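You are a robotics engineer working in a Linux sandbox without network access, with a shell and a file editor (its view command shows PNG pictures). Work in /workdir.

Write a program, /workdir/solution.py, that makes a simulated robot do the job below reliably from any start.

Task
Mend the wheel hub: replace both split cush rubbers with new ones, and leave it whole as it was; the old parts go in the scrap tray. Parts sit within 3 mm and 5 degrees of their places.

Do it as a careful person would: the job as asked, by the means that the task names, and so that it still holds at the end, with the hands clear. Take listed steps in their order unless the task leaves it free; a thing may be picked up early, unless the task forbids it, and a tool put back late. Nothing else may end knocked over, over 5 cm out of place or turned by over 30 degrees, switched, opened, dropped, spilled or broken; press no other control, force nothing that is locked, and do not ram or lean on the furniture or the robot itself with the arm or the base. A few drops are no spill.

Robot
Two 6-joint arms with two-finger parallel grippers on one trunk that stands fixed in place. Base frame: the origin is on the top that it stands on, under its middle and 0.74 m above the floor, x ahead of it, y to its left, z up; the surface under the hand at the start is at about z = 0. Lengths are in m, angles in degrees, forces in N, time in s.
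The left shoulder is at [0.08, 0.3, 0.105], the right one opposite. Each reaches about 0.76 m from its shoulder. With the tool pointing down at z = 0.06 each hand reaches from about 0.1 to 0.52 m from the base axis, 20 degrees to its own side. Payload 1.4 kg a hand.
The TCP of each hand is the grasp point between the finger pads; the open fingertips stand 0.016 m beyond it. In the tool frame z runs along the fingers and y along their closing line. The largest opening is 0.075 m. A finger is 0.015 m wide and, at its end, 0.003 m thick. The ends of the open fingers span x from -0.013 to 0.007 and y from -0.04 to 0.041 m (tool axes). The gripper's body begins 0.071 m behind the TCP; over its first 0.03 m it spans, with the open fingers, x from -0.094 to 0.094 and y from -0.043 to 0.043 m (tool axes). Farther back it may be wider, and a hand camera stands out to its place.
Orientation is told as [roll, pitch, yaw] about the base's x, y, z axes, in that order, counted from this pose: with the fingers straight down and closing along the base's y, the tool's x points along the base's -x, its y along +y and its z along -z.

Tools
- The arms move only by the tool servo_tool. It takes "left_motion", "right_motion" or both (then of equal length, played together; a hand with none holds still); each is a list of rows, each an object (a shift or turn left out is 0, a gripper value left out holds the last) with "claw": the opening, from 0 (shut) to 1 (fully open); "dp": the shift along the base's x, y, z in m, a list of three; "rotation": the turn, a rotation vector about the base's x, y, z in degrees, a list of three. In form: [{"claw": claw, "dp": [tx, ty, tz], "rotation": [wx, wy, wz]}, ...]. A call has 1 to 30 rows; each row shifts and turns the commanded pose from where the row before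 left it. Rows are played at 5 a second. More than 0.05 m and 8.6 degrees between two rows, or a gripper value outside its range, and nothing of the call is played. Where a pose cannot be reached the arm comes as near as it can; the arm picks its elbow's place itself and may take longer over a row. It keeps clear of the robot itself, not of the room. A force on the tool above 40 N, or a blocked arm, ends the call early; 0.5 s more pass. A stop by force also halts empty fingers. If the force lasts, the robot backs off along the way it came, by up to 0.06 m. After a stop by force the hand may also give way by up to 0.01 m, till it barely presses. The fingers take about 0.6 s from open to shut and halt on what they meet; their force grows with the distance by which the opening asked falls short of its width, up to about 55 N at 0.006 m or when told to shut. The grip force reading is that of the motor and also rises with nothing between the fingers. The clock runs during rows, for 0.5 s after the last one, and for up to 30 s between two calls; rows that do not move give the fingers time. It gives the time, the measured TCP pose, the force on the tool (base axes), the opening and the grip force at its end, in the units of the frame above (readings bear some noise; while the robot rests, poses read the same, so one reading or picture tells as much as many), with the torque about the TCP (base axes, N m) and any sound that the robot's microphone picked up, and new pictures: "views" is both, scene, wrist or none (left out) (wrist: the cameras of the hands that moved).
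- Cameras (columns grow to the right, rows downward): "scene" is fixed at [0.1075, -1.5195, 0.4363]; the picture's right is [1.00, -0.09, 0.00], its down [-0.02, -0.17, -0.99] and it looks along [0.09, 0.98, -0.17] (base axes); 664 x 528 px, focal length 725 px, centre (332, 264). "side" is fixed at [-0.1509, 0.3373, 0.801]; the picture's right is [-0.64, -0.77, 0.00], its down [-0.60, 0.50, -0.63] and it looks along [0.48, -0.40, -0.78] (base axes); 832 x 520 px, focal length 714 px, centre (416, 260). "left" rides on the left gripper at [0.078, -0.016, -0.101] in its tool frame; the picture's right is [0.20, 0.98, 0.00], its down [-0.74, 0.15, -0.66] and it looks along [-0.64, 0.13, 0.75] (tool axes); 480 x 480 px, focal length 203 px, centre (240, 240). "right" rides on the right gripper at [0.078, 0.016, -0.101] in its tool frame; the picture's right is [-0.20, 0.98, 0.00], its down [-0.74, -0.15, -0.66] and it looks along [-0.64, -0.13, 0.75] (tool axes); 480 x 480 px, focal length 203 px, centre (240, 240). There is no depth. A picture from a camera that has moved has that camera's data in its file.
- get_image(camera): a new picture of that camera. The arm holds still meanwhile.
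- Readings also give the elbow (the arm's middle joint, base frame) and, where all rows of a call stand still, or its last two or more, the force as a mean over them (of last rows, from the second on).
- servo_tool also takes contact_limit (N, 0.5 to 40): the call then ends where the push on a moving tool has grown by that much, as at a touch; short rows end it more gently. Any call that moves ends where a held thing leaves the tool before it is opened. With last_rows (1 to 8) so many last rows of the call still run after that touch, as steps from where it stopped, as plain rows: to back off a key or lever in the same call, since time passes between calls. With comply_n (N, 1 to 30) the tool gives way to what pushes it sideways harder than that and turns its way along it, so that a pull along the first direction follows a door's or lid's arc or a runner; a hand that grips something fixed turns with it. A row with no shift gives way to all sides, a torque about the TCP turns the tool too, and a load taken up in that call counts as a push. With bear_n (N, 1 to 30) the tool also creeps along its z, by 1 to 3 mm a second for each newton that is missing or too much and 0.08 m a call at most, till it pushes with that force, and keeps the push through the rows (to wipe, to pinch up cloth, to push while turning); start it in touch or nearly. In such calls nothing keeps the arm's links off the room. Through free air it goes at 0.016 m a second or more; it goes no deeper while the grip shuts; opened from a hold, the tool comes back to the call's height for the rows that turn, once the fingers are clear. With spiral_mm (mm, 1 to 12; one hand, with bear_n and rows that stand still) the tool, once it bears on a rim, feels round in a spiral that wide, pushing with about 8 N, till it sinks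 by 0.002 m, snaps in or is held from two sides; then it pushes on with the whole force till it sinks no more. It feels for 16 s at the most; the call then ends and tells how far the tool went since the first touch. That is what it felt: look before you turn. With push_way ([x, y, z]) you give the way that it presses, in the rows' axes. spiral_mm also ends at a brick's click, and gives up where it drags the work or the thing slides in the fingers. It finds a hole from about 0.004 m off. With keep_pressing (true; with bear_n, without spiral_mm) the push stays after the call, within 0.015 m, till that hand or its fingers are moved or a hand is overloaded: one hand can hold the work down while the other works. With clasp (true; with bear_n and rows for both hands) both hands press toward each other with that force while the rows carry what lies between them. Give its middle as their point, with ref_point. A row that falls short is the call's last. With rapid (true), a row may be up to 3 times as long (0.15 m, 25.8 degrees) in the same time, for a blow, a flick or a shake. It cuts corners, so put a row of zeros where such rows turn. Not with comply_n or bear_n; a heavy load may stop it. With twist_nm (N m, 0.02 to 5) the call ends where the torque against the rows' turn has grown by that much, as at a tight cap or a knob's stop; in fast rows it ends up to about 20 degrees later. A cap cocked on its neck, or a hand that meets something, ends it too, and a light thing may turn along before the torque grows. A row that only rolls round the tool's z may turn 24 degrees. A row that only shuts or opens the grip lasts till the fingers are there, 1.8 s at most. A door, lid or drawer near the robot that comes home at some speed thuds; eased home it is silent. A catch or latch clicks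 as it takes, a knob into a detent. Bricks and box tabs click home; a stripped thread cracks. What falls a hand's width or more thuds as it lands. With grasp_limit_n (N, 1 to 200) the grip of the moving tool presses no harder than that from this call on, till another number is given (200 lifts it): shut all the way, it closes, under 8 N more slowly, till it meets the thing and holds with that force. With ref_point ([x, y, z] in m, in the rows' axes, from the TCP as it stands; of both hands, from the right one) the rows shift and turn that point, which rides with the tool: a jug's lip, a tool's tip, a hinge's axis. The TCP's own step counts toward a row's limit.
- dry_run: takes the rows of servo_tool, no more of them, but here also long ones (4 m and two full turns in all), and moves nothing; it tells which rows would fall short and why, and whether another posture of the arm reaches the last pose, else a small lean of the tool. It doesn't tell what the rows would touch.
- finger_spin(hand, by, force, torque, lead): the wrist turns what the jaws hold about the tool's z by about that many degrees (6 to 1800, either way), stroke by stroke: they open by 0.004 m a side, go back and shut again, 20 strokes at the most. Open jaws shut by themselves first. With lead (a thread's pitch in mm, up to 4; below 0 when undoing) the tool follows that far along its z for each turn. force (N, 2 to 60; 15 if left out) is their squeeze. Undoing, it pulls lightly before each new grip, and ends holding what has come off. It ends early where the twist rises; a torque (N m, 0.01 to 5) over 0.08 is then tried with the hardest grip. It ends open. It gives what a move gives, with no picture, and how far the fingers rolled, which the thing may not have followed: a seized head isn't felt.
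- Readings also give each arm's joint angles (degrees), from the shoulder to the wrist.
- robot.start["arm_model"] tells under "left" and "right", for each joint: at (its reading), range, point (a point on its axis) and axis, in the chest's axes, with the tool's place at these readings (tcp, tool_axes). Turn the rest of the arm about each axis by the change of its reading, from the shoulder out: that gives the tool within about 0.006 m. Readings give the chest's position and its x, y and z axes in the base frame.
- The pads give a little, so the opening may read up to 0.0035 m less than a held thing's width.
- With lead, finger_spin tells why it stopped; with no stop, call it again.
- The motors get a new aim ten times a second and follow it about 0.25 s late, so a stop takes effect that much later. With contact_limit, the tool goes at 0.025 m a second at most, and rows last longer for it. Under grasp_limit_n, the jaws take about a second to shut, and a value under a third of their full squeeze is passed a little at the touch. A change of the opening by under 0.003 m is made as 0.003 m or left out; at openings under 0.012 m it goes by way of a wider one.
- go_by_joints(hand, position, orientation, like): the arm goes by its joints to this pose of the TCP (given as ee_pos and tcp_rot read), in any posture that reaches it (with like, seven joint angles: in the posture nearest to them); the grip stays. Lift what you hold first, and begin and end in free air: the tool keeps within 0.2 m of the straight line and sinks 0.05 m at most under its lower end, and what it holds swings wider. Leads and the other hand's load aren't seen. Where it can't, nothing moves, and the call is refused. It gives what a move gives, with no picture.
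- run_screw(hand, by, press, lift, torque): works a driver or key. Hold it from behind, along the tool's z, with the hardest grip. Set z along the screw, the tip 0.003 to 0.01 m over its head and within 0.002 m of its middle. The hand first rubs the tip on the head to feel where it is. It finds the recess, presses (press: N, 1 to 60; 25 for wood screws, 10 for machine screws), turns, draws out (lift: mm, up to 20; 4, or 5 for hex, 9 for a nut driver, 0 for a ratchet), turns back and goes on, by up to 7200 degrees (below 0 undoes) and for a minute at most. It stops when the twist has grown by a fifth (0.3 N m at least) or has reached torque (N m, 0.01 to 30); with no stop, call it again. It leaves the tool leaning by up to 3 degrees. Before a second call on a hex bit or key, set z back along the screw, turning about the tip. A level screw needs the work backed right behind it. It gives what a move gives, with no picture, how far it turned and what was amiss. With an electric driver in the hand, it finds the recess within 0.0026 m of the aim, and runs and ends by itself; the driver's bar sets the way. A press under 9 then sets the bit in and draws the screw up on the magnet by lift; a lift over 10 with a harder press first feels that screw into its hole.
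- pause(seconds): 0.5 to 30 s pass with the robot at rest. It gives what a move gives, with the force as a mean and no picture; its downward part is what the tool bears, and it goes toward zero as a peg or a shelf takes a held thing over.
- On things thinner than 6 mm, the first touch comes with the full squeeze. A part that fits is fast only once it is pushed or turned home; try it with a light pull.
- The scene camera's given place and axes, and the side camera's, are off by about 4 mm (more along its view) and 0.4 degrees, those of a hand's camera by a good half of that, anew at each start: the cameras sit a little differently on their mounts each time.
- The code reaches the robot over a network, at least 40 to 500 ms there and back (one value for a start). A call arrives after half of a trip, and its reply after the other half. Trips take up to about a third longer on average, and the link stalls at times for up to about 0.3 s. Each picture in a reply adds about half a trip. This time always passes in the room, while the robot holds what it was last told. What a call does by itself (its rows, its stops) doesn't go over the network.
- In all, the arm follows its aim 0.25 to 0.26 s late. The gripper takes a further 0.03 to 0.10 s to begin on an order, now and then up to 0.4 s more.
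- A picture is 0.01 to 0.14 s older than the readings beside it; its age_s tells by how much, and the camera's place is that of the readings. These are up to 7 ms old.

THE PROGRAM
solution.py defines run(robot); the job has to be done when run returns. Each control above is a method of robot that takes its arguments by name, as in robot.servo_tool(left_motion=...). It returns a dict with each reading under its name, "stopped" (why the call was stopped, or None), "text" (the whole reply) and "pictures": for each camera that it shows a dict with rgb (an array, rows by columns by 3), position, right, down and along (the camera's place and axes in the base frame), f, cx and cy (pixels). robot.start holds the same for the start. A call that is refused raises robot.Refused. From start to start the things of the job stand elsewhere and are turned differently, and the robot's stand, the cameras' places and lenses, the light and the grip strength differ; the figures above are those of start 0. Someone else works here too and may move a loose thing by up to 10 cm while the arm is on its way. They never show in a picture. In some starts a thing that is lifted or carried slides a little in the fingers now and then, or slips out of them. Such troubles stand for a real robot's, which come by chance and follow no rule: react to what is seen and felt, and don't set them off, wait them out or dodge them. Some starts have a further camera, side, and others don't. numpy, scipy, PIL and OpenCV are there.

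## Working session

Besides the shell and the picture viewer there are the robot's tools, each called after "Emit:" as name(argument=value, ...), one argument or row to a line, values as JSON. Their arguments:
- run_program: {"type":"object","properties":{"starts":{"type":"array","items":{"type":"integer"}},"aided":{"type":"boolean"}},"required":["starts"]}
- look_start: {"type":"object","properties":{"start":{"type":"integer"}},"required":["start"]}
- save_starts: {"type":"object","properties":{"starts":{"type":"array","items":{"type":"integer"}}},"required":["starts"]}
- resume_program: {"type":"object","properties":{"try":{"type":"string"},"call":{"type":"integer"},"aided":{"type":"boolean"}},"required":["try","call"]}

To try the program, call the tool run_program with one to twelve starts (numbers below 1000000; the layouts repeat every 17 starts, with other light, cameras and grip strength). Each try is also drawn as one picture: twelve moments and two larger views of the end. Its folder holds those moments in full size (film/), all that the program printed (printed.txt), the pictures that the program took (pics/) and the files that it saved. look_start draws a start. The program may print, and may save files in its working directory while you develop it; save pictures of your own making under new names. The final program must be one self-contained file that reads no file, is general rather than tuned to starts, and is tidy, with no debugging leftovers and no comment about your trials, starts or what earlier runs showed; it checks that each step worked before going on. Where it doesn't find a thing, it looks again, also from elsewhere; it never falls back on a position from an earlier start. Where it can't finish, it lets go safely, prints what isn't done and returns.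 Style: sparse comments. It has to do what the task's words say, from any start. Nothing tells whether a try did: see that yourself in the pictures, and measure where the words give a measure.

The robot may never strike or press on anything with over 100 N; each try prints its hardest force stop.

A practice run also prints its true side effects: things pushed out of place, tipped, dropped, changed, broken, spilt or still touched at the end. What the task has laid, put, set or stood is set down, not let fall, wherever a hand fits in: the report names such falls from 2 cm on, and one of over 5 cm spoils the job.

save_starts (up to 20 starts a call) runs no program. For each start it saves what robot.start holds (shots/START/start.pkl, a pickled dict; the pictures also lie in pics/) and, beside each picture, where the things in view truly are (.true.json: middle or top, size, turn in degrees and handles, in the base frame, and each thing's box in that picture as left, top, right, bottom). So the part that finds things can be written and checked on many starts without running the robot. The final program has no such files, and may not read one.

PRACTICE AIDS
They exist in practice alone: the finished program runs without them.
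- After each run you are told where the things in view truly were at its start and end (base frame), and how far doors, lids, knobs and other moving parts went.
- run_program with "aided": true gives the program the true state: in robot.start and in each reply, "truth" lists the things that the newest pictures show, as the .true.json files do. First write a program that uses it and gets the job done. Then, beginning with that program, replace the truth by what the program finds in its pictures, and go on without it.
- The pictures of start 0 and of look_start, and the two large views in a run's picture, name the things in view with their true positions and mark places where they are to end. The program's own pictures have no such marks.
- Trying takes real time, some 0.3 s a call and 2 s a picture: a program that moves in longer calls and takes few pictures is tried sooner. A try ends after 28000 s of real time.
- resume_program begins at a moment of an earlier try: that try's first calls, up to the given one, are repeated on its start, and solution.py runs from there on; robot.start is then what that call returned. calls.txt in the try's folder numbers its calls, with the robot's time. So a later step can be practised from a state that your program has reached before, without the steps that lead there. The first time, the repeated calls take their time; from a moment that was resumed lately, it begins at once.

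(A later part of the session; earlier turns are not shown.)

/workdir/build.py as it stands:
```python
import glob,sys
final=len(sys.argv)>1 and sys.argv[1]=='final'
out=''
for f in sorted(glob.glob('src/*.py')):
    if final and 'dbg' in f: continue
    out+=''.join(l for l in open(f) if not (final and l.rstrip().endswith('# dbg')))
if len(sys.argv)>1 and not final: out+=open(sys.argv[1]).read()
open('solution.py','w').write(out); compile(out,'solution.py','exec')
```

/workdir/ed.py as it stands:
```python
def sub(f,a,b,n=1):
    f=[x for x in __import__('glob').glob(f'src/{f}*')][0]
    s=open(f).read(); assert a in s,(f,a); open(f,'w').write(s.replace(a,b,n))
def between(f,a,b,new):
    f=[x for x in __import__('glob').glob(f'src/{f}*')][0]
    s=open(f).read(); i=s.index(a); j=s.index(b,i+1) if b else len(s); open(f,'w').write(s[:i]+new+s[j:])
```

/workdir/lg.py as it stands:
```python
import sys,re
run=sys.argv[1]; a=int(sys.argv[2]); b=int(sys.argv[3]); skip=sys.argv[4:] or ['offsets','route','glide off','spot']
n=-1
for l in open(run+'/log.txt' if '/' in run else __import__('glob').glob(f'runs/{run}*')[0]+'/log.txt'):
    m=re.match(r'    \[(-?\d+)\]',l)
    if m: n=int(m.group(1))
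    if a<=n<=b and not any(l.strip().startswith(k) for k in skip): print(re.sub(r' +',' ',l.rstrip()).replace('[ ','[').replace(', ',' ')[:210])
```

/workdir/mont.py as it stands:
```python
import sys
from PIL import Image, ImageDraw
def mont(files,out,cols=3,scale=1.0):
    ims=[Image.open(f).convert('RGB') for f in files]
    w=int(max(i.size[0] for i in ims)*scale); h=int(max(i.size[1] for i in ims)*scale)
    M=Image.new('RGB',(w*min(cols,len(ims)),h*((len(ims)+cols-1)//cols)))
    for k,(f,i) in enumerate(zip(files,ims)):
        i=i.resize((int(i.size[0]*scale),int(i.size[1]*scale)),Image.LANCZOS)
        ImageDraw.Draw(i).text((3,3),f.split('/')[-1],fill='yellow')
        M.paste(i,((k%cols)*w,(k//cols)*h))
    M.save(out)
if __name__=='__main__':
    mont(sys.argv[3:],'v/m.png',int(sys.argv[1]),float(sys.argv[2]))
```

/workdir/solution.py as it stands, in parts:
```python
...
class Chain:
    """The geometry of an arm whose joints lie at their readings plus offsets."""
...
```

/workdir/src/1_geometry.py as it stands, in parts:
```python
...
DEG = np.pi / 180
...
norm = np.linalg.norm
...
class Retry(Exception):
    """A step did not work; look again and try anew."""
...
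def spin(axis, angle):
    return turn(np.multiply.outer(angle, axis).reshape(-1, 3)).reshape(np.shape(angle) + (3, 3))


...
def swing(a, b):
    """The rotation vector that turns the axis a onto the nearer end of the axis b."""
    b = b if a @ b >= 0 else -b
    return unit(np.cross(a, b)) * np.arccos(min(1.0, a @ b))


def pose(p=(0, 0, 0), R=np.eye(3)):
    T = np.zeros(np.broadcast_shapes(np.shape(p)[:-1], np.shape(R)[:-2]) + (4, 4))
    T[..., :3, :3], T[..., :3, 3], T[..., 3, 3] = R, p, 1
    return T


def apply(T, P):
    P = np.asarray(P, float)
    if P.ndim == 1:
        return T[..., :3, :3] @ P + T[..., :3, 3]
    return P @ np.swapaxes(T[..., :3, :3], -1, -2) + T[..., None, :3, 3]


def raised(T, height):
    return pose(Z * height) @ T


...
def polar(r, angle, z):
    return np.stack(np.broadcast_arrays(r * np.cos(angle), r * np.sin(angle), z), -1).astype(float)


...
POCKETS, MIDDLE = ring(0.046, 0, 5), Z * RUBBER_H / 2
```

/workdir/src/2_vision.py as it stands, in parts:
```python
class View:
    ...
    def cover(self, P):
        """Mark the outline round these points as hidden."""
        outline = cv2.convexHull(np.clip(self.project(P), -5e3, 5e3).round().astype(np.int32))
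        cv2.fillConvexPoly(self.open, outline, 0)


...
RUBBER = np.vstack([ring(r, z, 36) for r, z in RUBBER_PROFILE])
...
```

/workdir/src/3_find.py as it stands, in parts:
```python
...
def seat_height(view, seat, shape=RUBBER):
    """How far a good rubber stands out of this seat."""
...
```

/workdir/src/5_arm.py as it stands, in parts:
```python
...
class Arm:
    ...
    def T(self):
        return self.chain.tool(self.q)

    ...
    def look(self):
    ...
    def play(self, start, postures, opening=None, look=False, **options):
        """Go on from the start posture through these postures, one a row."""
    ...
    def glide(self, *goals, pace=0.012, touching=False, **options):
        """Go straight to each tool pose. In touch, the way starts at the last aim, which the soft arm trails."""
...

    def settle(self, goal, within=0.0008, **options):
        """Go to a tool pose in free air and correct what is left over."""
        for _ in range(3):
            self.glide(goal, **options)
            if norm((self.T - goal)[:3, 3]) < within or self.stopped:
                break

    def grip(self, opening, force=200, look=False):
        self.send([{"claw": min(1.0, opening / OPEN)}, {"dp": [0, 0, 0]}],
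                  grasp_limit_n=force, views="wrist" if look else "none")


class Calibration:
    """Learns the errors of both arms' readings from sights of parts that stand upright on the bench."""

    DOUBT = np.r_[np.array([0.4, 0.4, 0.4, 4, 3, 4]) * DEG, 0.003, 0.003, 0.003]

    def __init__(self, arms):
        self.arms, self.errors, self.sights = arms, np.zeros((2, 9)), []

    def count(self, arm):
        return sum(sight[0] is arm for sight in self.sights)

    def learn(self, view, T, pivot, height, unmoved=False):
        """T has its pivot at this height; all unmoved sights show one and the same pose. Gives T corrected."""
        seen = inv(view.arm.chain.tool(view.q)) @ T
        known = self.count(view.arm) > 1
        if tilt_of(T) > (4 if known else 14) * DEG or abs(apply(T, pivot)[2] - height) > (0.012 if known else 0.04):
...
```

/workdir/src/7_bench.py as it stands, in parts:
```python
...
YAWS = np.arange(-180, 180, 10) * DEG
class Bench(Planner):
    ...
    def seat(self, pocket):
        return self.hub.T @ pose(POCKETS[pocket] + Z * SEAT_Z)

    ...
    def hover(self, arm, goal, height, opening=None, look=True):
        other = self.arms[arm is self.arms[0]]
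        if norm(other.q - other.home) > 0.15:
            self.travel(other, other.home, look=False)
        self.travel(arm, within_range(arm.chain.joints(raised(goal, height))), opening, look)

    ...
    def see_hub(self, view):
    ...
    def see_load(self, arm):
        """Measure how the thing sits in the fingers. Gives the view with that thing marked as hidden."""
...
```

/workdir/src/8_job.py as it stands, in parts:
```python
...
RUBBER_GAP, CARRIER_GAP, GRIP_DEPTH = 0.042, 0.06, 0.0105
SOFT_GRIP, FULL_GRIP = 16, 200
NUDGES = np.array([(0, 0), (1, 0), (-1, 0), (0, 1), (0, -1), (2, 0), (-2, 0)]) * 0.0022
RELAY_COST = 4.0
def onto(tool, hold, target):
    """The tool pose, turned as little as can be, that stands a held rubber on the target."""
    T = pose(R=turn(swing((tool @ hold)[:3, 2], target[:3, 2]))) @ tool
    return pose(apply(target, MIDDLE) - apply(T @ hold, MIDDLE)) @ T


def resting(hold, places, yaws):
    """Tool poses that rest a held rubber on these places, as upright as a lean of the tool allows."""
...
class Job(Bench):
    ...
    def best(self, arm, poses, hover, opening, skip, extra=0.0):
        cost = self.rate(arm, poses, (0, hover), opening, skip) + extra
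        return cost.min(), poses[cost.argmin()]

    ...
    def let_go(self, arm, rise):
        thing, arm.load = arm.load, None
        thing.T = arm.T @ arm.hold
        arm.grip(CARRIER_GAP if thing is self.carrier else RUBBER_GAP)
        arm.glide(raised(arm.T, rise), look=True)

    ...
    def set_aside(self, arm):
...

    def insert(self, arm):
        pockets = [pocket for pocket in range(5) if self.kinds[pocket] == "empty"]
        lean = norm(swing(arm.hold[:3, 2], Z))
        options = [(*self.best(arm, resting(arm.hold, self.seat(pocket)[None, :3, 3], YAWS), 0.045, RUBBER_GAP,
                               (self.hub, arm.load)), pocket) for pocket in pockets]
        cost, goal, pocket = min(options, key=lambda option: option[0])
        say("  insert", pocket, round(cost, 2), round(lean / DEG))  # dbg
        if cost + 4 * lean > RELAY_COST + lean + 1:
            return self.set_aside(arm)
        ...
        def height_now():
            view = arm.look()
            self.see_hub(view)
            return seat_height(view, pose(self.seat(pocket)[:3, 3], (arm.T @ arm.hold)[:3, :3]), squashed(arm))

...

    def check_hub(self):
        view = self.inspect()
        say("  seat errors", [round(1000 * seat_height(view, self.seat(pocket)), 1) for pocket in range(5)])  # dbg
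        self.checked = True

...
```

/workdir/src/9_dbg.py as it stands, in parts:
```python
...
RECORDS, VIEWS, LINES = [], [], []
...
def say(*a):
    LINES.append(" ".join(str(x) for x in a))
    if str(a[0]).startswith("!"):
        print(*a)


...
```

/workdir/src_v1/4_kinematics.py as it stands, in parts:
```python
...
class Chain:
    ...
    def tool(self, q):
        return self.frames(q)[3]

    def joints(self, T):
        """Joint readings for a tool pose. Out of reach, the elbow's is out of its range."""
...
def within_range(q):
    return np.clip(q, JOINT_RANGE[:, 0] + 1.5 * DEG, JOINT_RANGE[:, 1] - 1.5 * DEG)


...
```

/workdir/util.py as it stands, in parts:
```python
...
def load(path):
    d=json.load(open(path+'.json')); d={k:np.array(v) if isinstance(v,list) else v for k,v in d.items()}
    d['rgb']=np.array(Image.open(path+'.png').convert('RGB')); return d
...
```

```bash
cd /workdir && cat > /tmp/e1.py <<'EOF'
from ed import *
between('5', '    def settle(', '    def grip(', '''    def settle(self, goal, within=0.0008, **options):
        """Go to a tool pose in free air and correct what is left over."""
        for _ in range(3):
            self.glide(goal, **options)
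            if norm((self.T - goal)[:3, 3]) < within or self.stopped:
                break

    def shift(self, step, look=True):
        self.glide(pose(step) @ self.chain.tool(self.aim), pace=0.004, touching=True, look=look)

    def wriggle(self, depth, radius, twist, rows):
        """Lower the aim while the load circles and twists to and fro, so that it does not jam."""
        share = np.arange(1, rows + 1) / rows
        phase, swell = share * rows * 45 * DEG, np.minimum(1, np.minimum(share, 1 - share) * rows / 2)
        here = self.chain.tool(self.aim)
        axis = (here @ self.hold)[:3, 3]
        moves = pose(axis + polar(radius * swell, phase, -depth * share), spin(Z, twist * swell * np.sin(1.5 * phase)))
        self.play(self.aim, within_range(self.chain.joints(moves @ pose(-axis) @ here)), look=True)

    def ease(self):
        """Take the push off the load, so that the hand stays put when it opens."""
        self.shift(Z * max(0, (self.T - self.chain.tool(self.aim))[2, 3]), look=False)
        for _ in range(4):
            if self.force[2] > 9:
                self.shift(0.002 * Z, look=False)

''')
between('8', '    def insert(', '    def check_hub(', '''    def press(self, arm, height_now, twist):
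        """Push the load down until it is home or the arm can do no more. Gives the height that is left."""
        height = height_now()
        for _ in range(10):
            arm.wriggle(np.clip((PUSH_LIMIT - arm.force[2]) / 7000, 0.0015, 0.005), 0, twist * (height > 0.004), 6)
            before, height = height, height_now()
            say("   push", len(RECORDS) - 2, round(height * 1000, 1), arm.force, tr(arm))  # dbg
            if before - height < 0.0006 and arm.force[2] > (18 if height < 0.0015 else PUSH_LIMIT - 6):
                break
        arm.ease()
        return height

    def insert(self, arm):
        pockets = [pocket for pocket in range(5) if self.kinds[pocket] == "empty"]
        lean = norm(swing(arm.hold[:3, 2], Z))
        options = [(*self.best(arm, resting(arm.hold, self.seat(pocket)[None, :3, 3], YAWS), 0.045, RUBBER_GAP,
                               (self.hub, arm.load)), pocket) for pocket in pockets]
        cost, goal, pocket = min(options, key=lambda option: option[0])
        say("  insert", pocket, round(cost, 2), round(lean / DEG))  # dbg
        if cost + 4 * lean > RELAY_COST + lean + 1:
            return self.set_aside(arm)

        def offset():
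            view, held = arm.look(), arm.T @ arm.hold
            view.cover(apply(held, RUBBER * 1.05))
            self.see_hub(view)
            return apply(held, MIDDLE) - apply(self.seat(pocket), MIDDLE)

        self.hover(arm, goal, 0.045)
        planned = self.hub.T
        if norm((self.see_hub(self.see_load(arm)) - planned)[:3, 3]) > 0.02:
            raise Retry("the hub is not where it was thought to be")
        arm.glide(raised(onto(arm.T, arm.hold, self.seat(pocket)), 0.026), look=True)
        off = offset()
        bias = arm.T[:3, :2] @ (BIAS.pop(0) if BIAS else (0, 0)) * (0.001, 0.001, 0)  # dbg
        for height in (0.021, 0.018, 0.017):
            off = off - bias  # dbg
            arm.shift(Z * height - off)
            off = offset()
            say("   line", len(RECORDS) - 2, (np.r_[arm.T[:3, :2].T @ (off * (1, 1, 0)), off[2]] * 1000).round(1), tr(arm))  # dbg
            if norm(off[:2]) < 0.0012:
                break
        self.kinds[pocket] = None
        arm.wriggle(off[2] - 0.008, 0.0022, 5 * DEG, 24)
        off = offset()
        say("   entry", len(RECORDS) - 2, (np.r_[arm.T[:3, :2].T @ (off * (1, 1, 0)), off[2]] * 1000).round(1), tr(arm), arm.force)  # dbg
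        if off[2] > 0.0125 or self.press(arm, lambda: offset()[2], 5 * DEG) > 0.008:
            arm.shift(0.04 * Z)
            self.kinds[pocket] = "empty"
            raise Retry("the rubber does not go into its pocket")
        self.things.remove(arm.load)
        self.kinds[pocket] = "good"
        self.let_go(arm, 0.03)
        view = arm.look()
        self.see_hub(view)
        say("  seat error", round(1000 * seat_height(view, self.seat(pocket)), 1))  # dbg

''')
sub('8', 'SOFT_GRIP, FULL_GRIP = 16, 200\n', 'FULL_GRIP, PUSH_LIMIT = 200, 36\n')
open('src/9_dbg.py','a').write('''

BIAS = []


def tr(arm):
    for name, r in RECORDS[::-1][:1]:
        for t in r.get("truth") or []:
            if t["name"] == "cush rubber" and norm(np.array(t["centre"]) - apply(arm.T @ arm.hold, MIDDLE)) < 0.02:
                return f"true z {t['centre'][2] * 1000 - 62:.0f} tilt {t['tilt']}"
            if "carrier" in t["name"] and arm.load.kind == "carrier":
                return f"true {t['centre']} tilt {t['tilt']}"
''')
EOF
python3 /tmp/e1.py && echo 'BIAS[:] = [(3.0, 0), (2, 0), (-3, 0), (-2, 0)]' > e_bias.py && python3 build.py e_bias.py && grep -n "TRUTH" runs/015_start8/log.txt | head -3; python3 lg.py 015_start8 90 98
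```

```text
2:      TRUTH cush ru [0.007, 0.42, 0.014] -30.0 0; cush ru [0.33, 0.322, 0.014] 177.0 0; cush ru [0.274, 0.156, 0.062] -90.0 0; sprocke [0.26, 0.2, 0.082] -90.0 0; axle sp [0.26, 0.2, 0.112] -90.0 0; split c [0.223, 0.173, 0.062] -90.0 0; wheel h [0.26, 0.2, 0.033] -90.0 0
6:      TRUTH scrap t [0.21, 0.519, 0.015] -22.0 0
65:      TRUTH sprocke [0.266, 0.196, 0.115] -90.0 1; axle sp [0.266, 0.197, 0.145] -90.0 1
 [90] t 215.7 left [0.279 0.2295 0.0827] [1.6 -7.7 -20.5] F [-1.1 1.1 -0.6] w 0.0416 0.0
 TRUTH cush ru [0.279 0.24 0.063] 146.0 0
 [91] t 217.2 left [0.279 0.2304 0.1122] [1.6 -7.6 -20.4] F [-0.4 -0.4 -0.6] w 0.0416 0.0
 hub [264.5 197. 62.3] rot [-0.1 0.2 -0.3] 0.96
 seat [(-0.5 0.93) (-0.5 0.93) (9.9 0.44)]
 seat error -0.5
 grasp good rubber left 0.02 lean 0 [-127. -15. 137. 50. 91. 22.]
 [92] t 224.4 left [-0.028 0.466 0.1289] [-1.8 -8.4 143.7] F [-1.6 2.3 1.6] w 0.0416 0.0
 [93] t 225.6 left [-0.0409 0.4565 0.1276] [-2.1 -8.6 149.3] F [-1.4 0.3 0.3] w 0.0416 0.0
 rubber [8.4 433.3 12.1] rot [0.1 -0. -0. ] [0.98]
 [94] t 227.9 left [-0.0475 0.4514 0.056] [-1.6 -7.6 150.0] F [0.7 -0.3 2.0] w 0.0416 0.1
 rubber [8. 433. 13.5] rot [0.1 -0. 0. ] [0.89 0.55 0.4 0.34 0.38 0.45 0.25 0.41 0.48 0.57]
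 [95] t 230.3 left [-0.048 0.453 0.0378] [-2.1 -8.0 149.5] F [-0.6 0.0 0.2] w 0.0416 0.0 stopped in row 3 (left hand): the arm was blocked; the commanded pose is now the measured one
 note 95 stopped in row 3 (left hand): the arm was blocked; the commanded pose is now the measured one None
 [96] t 232.1 left [-0.0479 0.4531 0.038] [-2.0 -8.0 149.5] F [-0.4 0.0 2.2] w 0.0233 59.8 stopped in row 2 (left hand): the arm was blocked; the commanded pose is now the measured one
 note 96 stopped in row 2 (left hand): the arm was blocked; the commanded pose is now the measured one None
 TRUTH cush ru [0.008 0.42 0.014] -30.0 0
 [97] t 234.3 left [-0.0478 0.4526 0.0978] [-2.1 -8.2 149.6] F [-2.3 1.7 0.5] w 0.0233 59.7
 TRUTH cush ru [0.007 0.42 0.074] -30.0 0
 held 0.94 [-0.5 0.3 20.2] [0.2 0.5 20.3]
 hold [-0.5 0.3 34.2] rot [173.7 -46.7 0.3] world [7.1 433.5 59.4] rot [0.3 0.1 0.1]
 [98] t 241.4 left [0.245 0.179 0.1664] [0.5 -8.3 -28.2] F [1.5 -1.2 0.2] w 0.0233 59.5
 TRUTH cush ru [0.248 0.196 0.144] 153.0 1
```

```bash
cd /workdir && ls runs/015_start8 runs/015_start8/film | head -60; sed -n 90,100p runs/015_start8/calls.txt | cut -c1-400; python3 - <<'EOF'
import pickle
R,K=pickle.load(open('runs/015_start8/log.pkl','rb'))
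for n in (94,95,96):
    r=R[n+1][1] if False else R[n+2-1][1]
    print(n, r['text'][:900]); print()
EOF
```

```text
runs/015_start8:
calls.txt
film
film.png
log.pkl
log.txt
o000_left.jpg
o000_right.jpg
o001_left.jpg
o002_right.jpg
o004_left.jpg
o006_right.jpg
o008_left.jpg
o010_right.jpg
o012_left.jpg
o014_right.jpg
o016_left.jpg
o017_left.jpg
o022_left.jpg
o023_left.jpg
o027_left.jpg
o028_left.jpg
o029_left.jpg
o030_left.jpg
o037_left.jpg
o038_left.jpg
o043_left.jpg
o044_left.jpg
o045_left.jpg
o052_left.jpg
o053_left.jpg
o058_left.jpg
o059_left.jpg
o060_left.jpg
o063_left.jpg
o064_left.jpg
o065_left.jpg
o066_left.jpg
o067_left.jpg
o068_left.jpg
o069_left.jpg
o070_left.jpg
o071_left.jpg
o072_left.jpg
o073_left.jpg
o074_left.jpg
o075_left.jpg
o076_left.jpg
o077_left.jpg
o078_left.jpg
o079_left.jpg
o080_left.jpg
o081_left.jpg
o082_left.jpg
o083_left.jpg
o084_left.jpg
o085_left.jpg
o086_left.jpg
o087_left.jpg
o088_left.jpg
90 215.7 s servo_tool
91 217.2 s servo_tool
92 224.4 s servo_tool
93 225.6 s servo_tool
94 227.9 s servo_tool
95 230.3 s servo_tool
96 232.1 s servo_tool
97 234.3 s servo_tool
98 241.4 s servo_tool
99 243.1 s servo_tool
100 244.6 s servo_tool
94 time: 227.9
left_ee_pos: [-0.0475, 0.4514, 0.056]
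left_tcp_rot: [-1.6, -7.6, 150.0]
left_force: [0.7, -0.3, 2.0]
left_wrist_torque: [-0.03, -0.01, -0.03]
left_gripper_width: 0.0416
left_grasp_force: 0.1
left_joint angles: [-129.1, -15.6, 0.0, 133.0, 54.9, 91.2, 20.7]
left_elbow: [0.0921, 0.2601, 0.359]
right_ee_pos: [0.2234, -0.4145, 0.2088]
right_tcp_rot: [-0.1, -24.5, -35.2]
right_force: [0.5, 0.2, -0.8]
right_wrist_torque: [0.0, 0.0, 0.0]
right_gripper_width: 0.075
right_grasp_force: 0.1
right_joint angles: [-35.0, -24.9, 0.0, 105.0, 75.4, 90.2, 0.2]
right_elbow: [-0.0151, -0.2481, 0.3449]
left joints allow a turn about the tool's z of: [150.0, -100.0]
chest position: [-0.0, -0.0, 0.1048]
chest axes: [[1.0, 0.0, 0.0], [0.0, 1.0, 0.0], [0.0, 0.0, 1.0]]

95 time: 230.3
left_ee_pos: [-0.048, 0.453, 0.0378]
left_tcp_rot: [-2.1, -8.0, 149.5]
left_force: [-0.6, 0.0, 0.2]
left_wrist_torque: [-0.02, 0.06, 0.03]
left_gripper_width: 0.0416
left_grasp_force: 0.0
left_joint angles: [-129.1, -14.6, 0.0, 136.6, 49.8, 90.8, 20.2]
left_elbow: [0.089, 0.264, 0.3611]
right_ee_pos: [0.2233, -0.4146, 0.2088]
right_tcp_rot: [-0.1, -24.5, -35.2]
right_force: [0.1, 0.2, 1.0]
right_wrist_torque: [0.0, 0.01, 0.01]
right_gripper_width: 0.075
right_grasp_force: 0.1
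right_joint angles: [-35.0, -24.9, 0.0, 105.0, 75.4, 90.1, 0.2]
right_elbow: [-0.0149, -0.248, 0.3441]
left joints allow a turn about the tool's z of: [150.0, -100.0]
chest position: [-0.0, -0.0, 0.1048]
chest axes: [[1.0, 0.0, 0.0], [0.0, 1.0, 0.0], [0.0, 0.0, 1.0]]
stops so far: 1
stopped in row 3 (left hand): the arm was blocked; the commanded pose is now the measured one

96 time: 232.1
left_ee_pos: [-0.0479, 0.4531, 0.038]
left_tcp_rot: [-2.0, -8.0, 149.5]
left_force: [-0.4, 0.0, 2.2]
left_mean force: [-0.14, -0.22, 0.58]
left_wrist_torque: [0.04, -0.01, -0.02]
left_gripper_width: 0.0233
left_grasp_force: 59.8
left_joint angles: [-129.0, -14.6, 0.0, 136.5, 49.8, 90.9, 20.3]
left_elbow: [0.089, 0.264, 0.3611]
right_ee_pos: [0.2232, -0.4146, 0.2087]
right_tcp_rot: [-0.1, -24.5, -35.2]
right_force: [0.7, -0.9, 2.2]
right_mean force: [0.55, -0.42, 0.69]
right_wrist_torque: [0.02, -0.04, 0.0]
right_gripper_width: 0.075
right_grasp_force: 0.0
right_joint angles: [-35.0, -24.9, 0.0, 105.0, 75.4, 90.1, 0.2]
right_elbow: [-0.0149, -0.248, 0.3441]
left joints allow a turn about the tool's z of: [150.0, -100.0]
chest position: [-0.0, -0.0, 0.1048]
chest axes: [[1.0, 0.0, 0.0], [0.0, 1.0, 0.0], [0.0, 0.0, 1.0]]
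stops so far: 2
stopped in row 2 (left hand): the arm was 
```

```bash
cd /workdir && python3 - <<'EOF'
import pickle, numpy as np
import solution as S
R,K=pickle.load(open('runs/015_start8/log.pkl','rb'))
for n in (-1,0,16,30,60,94,95):
    name,r=R[n+1]
    Rm=S.Rotation.from_euler("xyz", r[f"{name}_tcp_rot"], degrees=True).as_matrix()
    T=S.pose(r[name+'_ee_pos'],Rm@S.DOWN)
    q=S.Chain(1 if name=='left' else -1).joints(T)/S.DEG
    print(n,name,q.round(1), r[name+'_joint angles'], r[name+'_elbow'])
EOF
grep offsets runs/015_start8/log.txt | tail -3; python3 mont.py 3 0.6 runs/015_start8/o092_left.jpg runs/015_start8/o093_left.jpg runs/015_start8/o096_left.jpg; ls runs/015_start8/film
```

```text
-1 left [ 0.2 24.6 77.7 77.4 89.9  0.3] [0.2, 24.7, 0.0, 77.6, 77.4, 89.9, 0.3] [0.1901, 0.3001, 0.345]
0 right [ 0.2 25.  72.7 82.4 89.8  0.3] [0.2, 24.9, 0.0, 72.8, 82.3, 89.8, 0.3] [0.191, -0.2992, 0.3449]
16 left [ 31.8  -7.2 101.4  77.4  91.1  -5.3] [31.7, -7.2, 0.0, 101.4, 77.4, 91.1, -5.3] [0.0487, 0.307, 0.367]
30 left [ 18.3  -8.1 116.6  63.8  91.1  -2.1] [18.3, -8.1, 0.0, 116.6, 63.8, 91.1, -2.1] [0.0435, 0.305, 0.366]
60 left [ -5.3   4.4 115.5  51.8  91.2   4.1] [-5.3, 4.4, 0.0, 115.5, 51.9, 91.2, 4.1] [0.0999, 0.3043, 0.368]
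94 left [-129.1  -15.6  133.    55.    91.2   20.7] [-129.1, -15.6, 0.0, 133.0, 54.9, 91.2, 20.7] [0.0921, 0.2601, 0.359]
95 left [-129.1  -14.6  136.5   49.8   90.8   20.2] [-129.1, -14.6, 0.0, 136.6, 49.8, 90.8, 20.2] [0.089, 0.264, 0.3611]
      offsets left [ 0.   0.5  0.   7.7 -1.2  0.6] [ 0.   0.  -0.9] was [263.9 199.4  62.3] rot [-0.1 -0.  -3.9] now [263.9 199.5  62.4] rot [-0.1 -0.  -3.9]
      offsets left [ 0.   0.5  0.   7.7 -1.2  0.6] [ 0.   0.  -0.8] was [264.5 197.   62.3] rot [-0.1  0.2 -0.3] now [264.6 197.   62.3] rot [-0.1  0.2 -0.3]
      offsets left [ 0.   0.5  0.   7.7 -1.2  0.6] [ 0.   0.  -0.8] was [265.4 196.3  62.6] rot [ 0.1 -0.2 -0.3] now [265.4 196.3  62.6] rot [ 0.1 -0.1 -0.4]
00_0s.png
01_19s.png
02_47s.png
03_73s.png
04_92s.png
05_112s.png
06_134s.png
07_158s.png
08_191s.png
09_241s.png
10_285s.png
11_311s.pngTraceback (most recent call last):
  File "/workdir/mont.py", line 13, in <module>
    mont(sys.argv[3:],'v/m.png',int(sys.argv[1]),float(sys.argv[2]))
    ~~~~^^^^^^^^^^^^^^^^^^^^^^^^^^^^^^^^^^^^^^^^^^^^^^^^^^^^^^^^^^^^
  File "/workdir/mont.py", line 4, in mont
    ims=[Image.open(f).convert('RGB') for f in files]
         ~~~~~~~~~~^^^
    fp = builtins.open(filename, "rb")
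FileNotFoundError: [Errno 2] No such file or directory: 'runs/015_start8/o092_left.jpg'
```

```bash
cd /workdir && cat > solution.py <<'EOF'
def run(robot):
    for c in ("scene", "side", "left", "right"):
        try:
            r = robot.get_image(camera=c)
        except Exception as e:
            print(c, e)
    for dz in (0, 0.002, 0.002, 0.002, -0.002, -0.002, -0.002, -0.002):
        r = robot.servo_tool(left_motion=[{"dp": [0, 0, dz]}, {"dp": [0, 0, 0]}])
        print(dz, r["left_ee_pos"], r["left_force"], r["stopped"])
EOF
```

```text
(no output)
```

Emit:
resume_program(
  try="015_start8",
  call=95,
  aided=true,
)

```text
start 8: the program ran to its end; ended at 244 s after 12 calls; force stops 0; side effects: none; picture: runs/016_start8/film.png
truly, at the start (base frame, m): cush rubber middle [0.007, 0.42, 0.014], turned -30.0 degrees; cush rubber middle [0.33, 0.322, 0.014], turned 177.0 degrees; cush rubber middle [0.274, 0.156, 0.062], turned -90.0 degrees; sprocket carrier middle [0.26, 0.2, 0.082], turned -90.0 degrees; axle spacer middle [0.26, 0.2, 0.112], turned -90.0 degrees; split cush rubber middle [0.223, 0.173, 0.062], turned -90.0 degrees; scrap tray top [0.21, 0.519, 0.004], turned -22.0 degrees; ribbed board middle [0.365, -0.28, 0.007], turned -90.0 degrees; cork friction plate middle [0.365, -0.36, 0.016], turned -38.0 degrees; wheel hub leaflet middle [0.541, 0.231, 0.133], turned -91.0 degrees; cork friction plate middle [0.365, -0.2, 0.016], turned -12.0 degrees; wheel hub middle [0.26, 0.2, 0.033], turned -90.0 degrees; ribbed board middle [0.205, -0.28, 0.007], turned -90.0 degrees; cork friction plate middle [0.205, -0.36, 0.016], turned -90.0 degrees; parts board middle [0.38, -0.55, 0.011], turned -90.0 degrees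; clutch leaflet middle [0.555, -0.55, 0.133], turned -90.0 degrees
truly, at the end (base frame, m): cush rubber middle [0.311, 0.196, 0.062], turned -89.0 degrees; cush rubber middle [0.007, 0.42, 0.014], turned -30.0 degrees; cush rubber middle [0.228, 0.223, 0.062], turned -89.0 degrees; cush rubber middle [0.279, 0.24, 0.063], turned 146.0 degrees; cush rubber middle [0.28, 0.152, 0.062], turned -89.0 degrees; sprocket carrier middle [0.172, 0.011, 0.026], turned -128.0 degrees; axle spacer middle [0.172, 0.011, 0.056], turned -128.0 degrees; split cush rubber middle [0.237, 0.509, 0.018], turned -90.0 degrees; split cush rubber middle [0.172, 0.535, 0.018], turned -73.0 degrees; cork friction plate middle [0.205, -0.36, 0.016], turned -90.0 degrees; scrap tray middle [0.21, 0.519, 0.015], turned -22.0 degrees; ribbed board middle [0.205, -0.28, 0.007], turned -90.0 degrees; cork friction plate middle [0.365, -0.36, 0.016], turned -38.0 degrees; ribbed board middle [0.365, -0.28, 0.007], turned -90.0 degrees; parts board middle [0.38, -0.55, 0.011], turned -90.0 degrees; cork friction plate middle [0.365, -0.2, 0.016], turned -12.0 degrees
0 [-0.0482, 0.4528, 0.0377] [-0.3, 1.6, 0.1] stopped in row 2 (left hand): the arm was blocked; the commanded pose is now the measured one
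0.002 [-0.0485, 0.4528, 0.0389] [0.2, 1.1, -0.8] None
0.002 [-0.0483, 0.4525, 0.041] [0.0, -0.1, -1.4] None
0.002 [-0.0486, 0.4527, 0.0425] [-0.1, 0.1, -0.6] None
-0.002 [-0.0487, 0.4529, 0.0417] [-0.9, 0.1, -0.1] stopped in row 2 (left hand): the arm was blocked; the commanded pose is now the measured one
-0.002 [-0.0486, 0.4526, 0.0402] [0.0, 0.1, 0.7] stopped in row 2 (left hand): the arm was blocked; the commanded pose is now the measured one
-0.002 [-0.0485, 0.452, 0.0384] [0.1, 0.8, 0.5] stopped in row 2 (left hand): the arm was blocked; the commanded pose is now the measured one
-0.002 [-0.0487, 0.4522, 0.0369] [0.6, 0.3, 0.1] stopped in row 2 (left hand): the arm was blocked; the commanded pose is now the measured one
```

```bash
cd /workdir && ls runs/016_start8/pics | tail -12; python3 mont.py 2 0.9 $(ls runs/016_start8/pics/*scene.png | tail -1) $(ls runs/016_start8/pics/*side.png | tail -1)
```

```text
125_scene.json
125_scene.png
126_side.json
126_side.png
127_left.json
127_left.png
128_right.json
128_right.png
```

View /workdir/v/m.png

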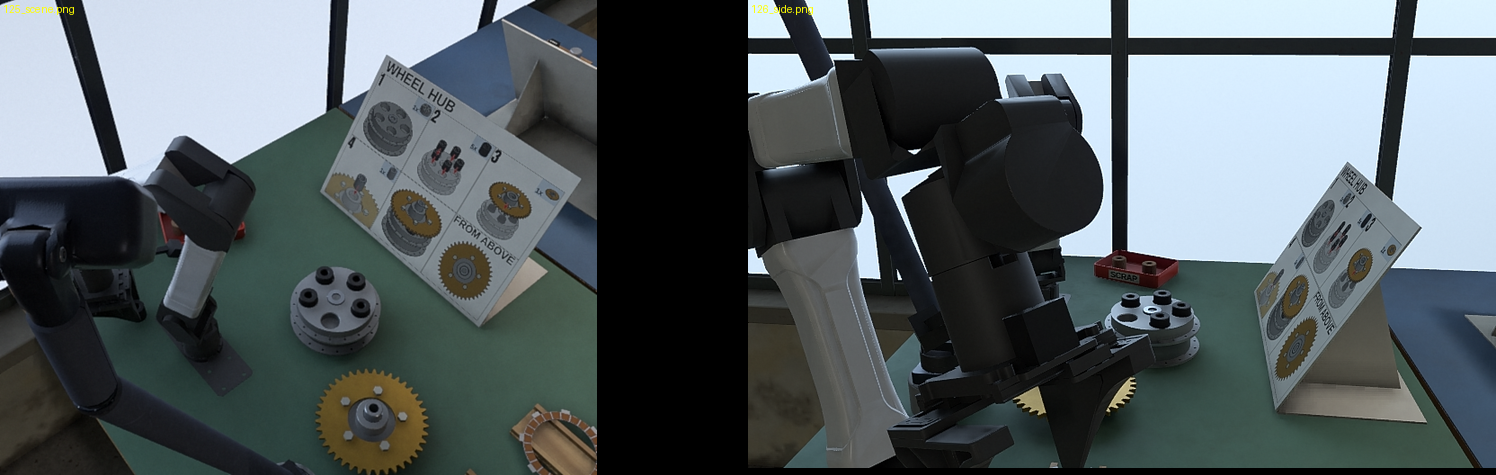

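```bash
cd /workdir && python3 build.py e_bias.py && echo ok
```

```text
ok
```

Emit:
run_program(
  starts=[3,5,8,11],
  aided=true,
)

```text
start 3: the program ran to its end; ended at 277 s after 120 calls; force stops 0; side effects: none; picture: runs/017_start3/film.png
truly, at the start (base frame, m): cush rubber middle [0.075, 0.091, 0.014], turned -122.0 degrees; cush rubber middle [0.189, 0.14, 0.014], turned 139.0 degrees; cush rubber middle [0.324, -0.044, 0.062], turned -90.0 degrees; sprocket carrier middle [0.31, 0.0, 0.082], turned -90.0 degrees; axle spacer middle [0.31, 0.0, 0.112], turned -90.0 degrees; split cush rubber middle [0.273, -0.027, 0.062], turned -90.0 degrees; scrap tray top [0.36, 0.22, 0.004], turned -90.0 degrees; scrap tray middle [0.36, 0.22, 0.015], turned -90.0 degrees; cork friction plate middle [0.415, -0.4, 0.016], turned -12.0 degrees; cork friction plate middle [0.255, -0.4, 0.016], turned -64.0 degrees; ribbed board middle [0.415, -0.48, 0.007], turned -90.0 degrees; ribbed board middle [0.255, -0.48, 0.007], turned -90.0 degrees; cork friction plate middle [0.415, -0.56, 0.016], turned -38.0 degrees; wheel hub middle [0.31, 0.0, 0.033], turned -90.0 degrees; wheel hub leaflet middle [0.542, -0.001, 0.133], turned -88.0 degrees
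truly, at the end (base frame, m): cush rubber middle [0.35, -0.003, 0.062], turned -91.0 degrees; cush rubber middle [0.267, -0.029, 0.062], turned -164.0 degrees; cush rubber middle [0.267, 0.025, 0.062], turned -91.0 degrees; cush rubber middle [0.319, 0.041, 0.062], turned 70.0 degrees; cush rubber middle [0.318, -0.047, 0.062], turned -91.0 degrees; sprocket carrier middle [0.304, -0.003, 0.082], turned -90.0 degrees; axle spacer middle [0.305, -0.003, 0.112], turned -90.0 degrees; split cush rubber middle [0.359, 0.263, 0.018], turned -11.0 degrees; scrap tray top [0.36, 0.22, 0.004], turned -90.0 degrees; cork friction plate middle [0.255, -0.4, 0.016], turned -64.0 degrees; ribbed board middle [0.255, -0.48, 0.007], turned -90.0 degrees; cork friction plate middle [0.255, -0.56, 0.016], turned -90.0 degrees; scrap tray middle [0.36, 0.22, 0.015], turned -90.0 degrees; cork friction plate middle [0.415, -0.4, 0.016], turned -12.0 degrees; ribbed board middle [0.415, -0.48, 0.007], turned -90.0 degrees; cork friction plate middle [0.415, -0.56, 0.016], turned -38.0 degrees
! 82 the rubber does not go into its pocket

start 5: the program ran to its end; ended at 271 s after 117 calls; force stops 0; side effects: none; picture: runs/017_start5/film.png
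truly, at the start (base frame, m): cush rubber middle [0.126, 0.102, 0.014], turned -93.0 degrees; cush rubber middle [0.118, 0.048, 0.014], turned -139.0 degrees; cush rubber middle [0.324, -0.094, 0.062], turned -90.0 degrees; sprocket carrier middle [0.31, -0.05, 0.082], turned -90.0 degrees; axle spacer middle [0.31, -0.05, 0.112], turned -90.0 degrees; split cush rubber middle [0.273, -0.077, 0.062], turned -90.0 degrees; scrap tray top [0.36, 0.17, 0.004], turned -90.0 degrees; scrap tray middle [0.36, 0.17, 0.015], turned -90.0 degrees; cork friction plate middle [0.415, -0.45, 0.016], turned -12.0 degrees; cork friction plate middle [0.255, -0.45, 0.016], turned -64.0 degrees; ribbed board middle [0.415, -0.53, 0.007], turned -90.0 degrees; wheel hub middle [0.31, -0.05, 0.033], turned -90.0 degrees; wheel hub leaflet middle [0.558, 0.065, 0.133], turned -89.0 degrees; ribbed board middle [0.255, -0.53, 0.007], turned -90.0 degrees; cork friction plate middle [0.415, -0.61, 0.016], turned -38.0 degrees; cork friction plate middle [0.255, -0.61, 0.016], turned -90.0 degrees
truly, at the end (base frame, m): cush rubber middle [0.35, -0.051, 0.062], turned -92.0 degrees; cush rubber middle [0.32, -0.006, 0.062], turned -174.0 degrees; cush rubber middle [0.268, -0.021, 0.062], turned -92.0 degrees; cush rubber middle [0.266, -0.074, 0.062], turned 130.0 degrees; cush rubber middle [0.317, -0.094, 0.062], turned -92.0 degrees; sprocket carrier middle [0.304, -0.049, 0.082], turned -92.0 degrees; axle spacer middle [0.304, -0.05, 0.112], turned -92.0 degrees; split cush rubber middle [0.36, 0.141, 0.018], turned -99.0 degrees; split cush rubber middle [0.362, 0.197, 0.018], turned -91.0 degrees; scrap tray top [0.36, 0.17, 0.004], turned -90.0 degrees; cork friction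 plate middle [0.255, -0.45, 0.016], turned -64.0 degrees; ribbed board middle [0.255, -0.53, 0.007], turned -90.0 degrees; scrap tray middle [0.36, 0.17, 0.015], turned -90.0 degrees; cork friction plate middle [0.255, -0.61, 0.016], turned -90.0 degrees; cork friction plate middle [0.415, -0.45, 0.016], turned -12.0 degrees; ribbed board middle [0.415, -0.53, 0.007], turned -90.0 degrees
! 75 the good rubber is not where it was thought to be

start 8: the program ran to its end; ended at 314 s after 131 calls; force stops 0; side effects: none; picture: runs/017_start8/film.png
truly, at the start (base frame, m): cush rubber middle [0.007, 0.42, 0.014], turned -30.0 degrees; cush rubber middle [0.33, 0.322, 0.014], turned 177.0 degrees; cush rubber middle [0.274, 0.156, 0.062], turned -90.0 degrees; sprocket carrier middle [0.26, 0.2, 0.082], turned -90.0 degrees; axle spacer middle [0.26, 0.2, 0.112], turned -90.0 degrees; split cush rubber middle [0.223, 0.173, 0.062], turned -90.0 degrees; scrap tray top [0.21, 0.519, 0.004], turned -22.0 degrees; ribbed board middle [0.365, -0.28, 0.007], turned -90.0 degrees; cork friction plate middle [0.365, -0.36, 0.016], turned -38.0 degrees; wheel hub leaflet middle [0.541, 0.231, 0.133], turned -91.0 degrees; cork friction plate middle [0.365, -0.2, 0.016], turned -12.0 degrees; wheel hub middle [0.26, 0.2, 0.033], turned -90.0 degrees; ribbed board middle [0.205, -0.28, 0.007], turned -90.0 degrees; cork friction plate middle [0.205, -0.36, 0.016], turned -90.0 degrees; parts board middle [0.38, -0.55, 0.011], turned -90.0 degrees; clutch leaflet middle [0.555, -0.55, 0.133], turned -90.0 degrees
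truly, at the end (base frame, m): cush rubber middle [0.279, 0.241, 0.062], turned 146.0 degrees; cush rubber middle [0.279, 0.153, 0.062], turned -90.0 degrees; sprocket carrier middle [0.265, 0.197, 0.082], turned -90.0 degrees; axle spacer middle [0.265, 0.197, 0.112], turned -90.0 degrees; split cush rubber middle [0.236, 0.508, 0.018], turned -90.0 degrees; split cush rubber middle [0.172, 0.535, 0.018], turned -73.0 degrees; scrap tray top [0.21, 0.519, 0.004], turned -22.0 degrees; cork friction plate middle [0.205, -0.36, 0.016], turned -90.0 degrees; scrap tray middle [0.21, 0.519, 0.015], turned -22.0 degrees; cork friction plate middle [0.365, -0.36, 0.016], turned -38.0 degrees; ribbed board middle [0.205, -0.28, 0.007], turned -90.0 degrees; wheel hub middle [0.265, 0.197, 0.033], turned -90.0 degrees; ribbed board middle [0.365, -0.28, 0.007], turned -90.0 degrees; parts board middle [0.38, -0.55, 0.011], turned -90.0 degrees; cork friction plate middle [0.205, -0.2, 0.016], turned -64.0 degrees; cork friction plate middle [0.365, -0.2, 0.016], turned -12.0 degrees
! 69 the rubber does not go into its pocket
! 76 the rubber does not go into its pocket

start 11: the program ran to its end; ended at 270 s after 118 calls; force stops 0; side effects: none; picture: runs/017_start11/film.png
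truly, at the start (base frame, m): cush rubber middle [0.351, 0.111, 0.014], turned -105.0 degrees; cush rubber middle [0.137, 0.039, 0.014], turned 30.0 degrees; cush rubber middle [0.324, -0.094, 0.062], turned -90.0 degrees; sprocket carrier middle [0.31, -0.05, 0.082], turned -90.0 degrees; axle spacer middle [0.31, -0.05, 0.112], turned -90.0 degrees; split cush rubber middle [0.273, -0.077, 0.062], turned -90.0 degrees; scrap tray top [0.245, 0.25, 0.004], turned 115.0 degrees; cork friction plate middle [0.415, -0.45, 0.016], turned -12.0 degrees; scrap tray middle [0.245, 0.25, 0.015], turned 115.0 degrees; cork friction plate middle [0.255, -0.45, 0.016], turned -64.0 degrees; wheel hub leaflet middle [0.55, -0.113, 0.133], turned -80.0 degrees; ribbed board middle [0.415, -0.53, 0.007], turned -90.0 degrees; wheel hub middle [0.31, -0.05, 0.033], turned -90.0 degrees; ribbed board middle [0.255, -0.53, 0.007], turned -90.0 degrees; cork friction plate middle [0.415, -0.61, 0.016], turned -38.0 degrees; cork friction plate middle [0.255, -0.61, 0.016], turned -90.0 degrees
truly, at the end (base frame, m): cush rubber middle [0.356, -0.05, 0.062], turned -90.0 degrees; cush rubber middle [0.324, -0.007, 0.062], turned 145.0 degrees; cush rubber middle [0.273, -0.023, 0.062], turned -90.0 degrees; cush rubber middle [0.273, -0.077, 0.062], turned 40.0 degrees; cush rubber middle [0.324, -0.094, 0.062], turned -90.0 degrees; sprocket carrier middle [0.31, -0.05, 0.082], turned -90.0 degrees; axle spacer middle [0.311, -0.051, 0.112], turned -90.0 degrees; split cush rubber middle [0.258, 0.225, 0.018], turned -81.0 degrees; split cush rubber middle [0.227, 0.286, 0.018], turned -91.0 degrees; scrap tray top [0.245, 0.25, 0.004], turned 115.0 degrees; cork friction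 plate middle [0.255, -0.45, 0.016], turned -64.0 degrees; scrap tray middle [0.245, 0.25, 0.015], turned 115.0 degrees; ribbed board middle [0.255, -0.53, 0.007], turned -90.0 degrees; cork friction plate middle [0.255, -0.61, 0.016], turned -90.0 degrees; cork friction plate middle [0.415, -0.45, 0.016], turned -12.0 degrees; ribbed board middle [0.415, -0.53, 0.007], turned -90.0 degrees
! 75 the good rubber is not where it was thought to be
```

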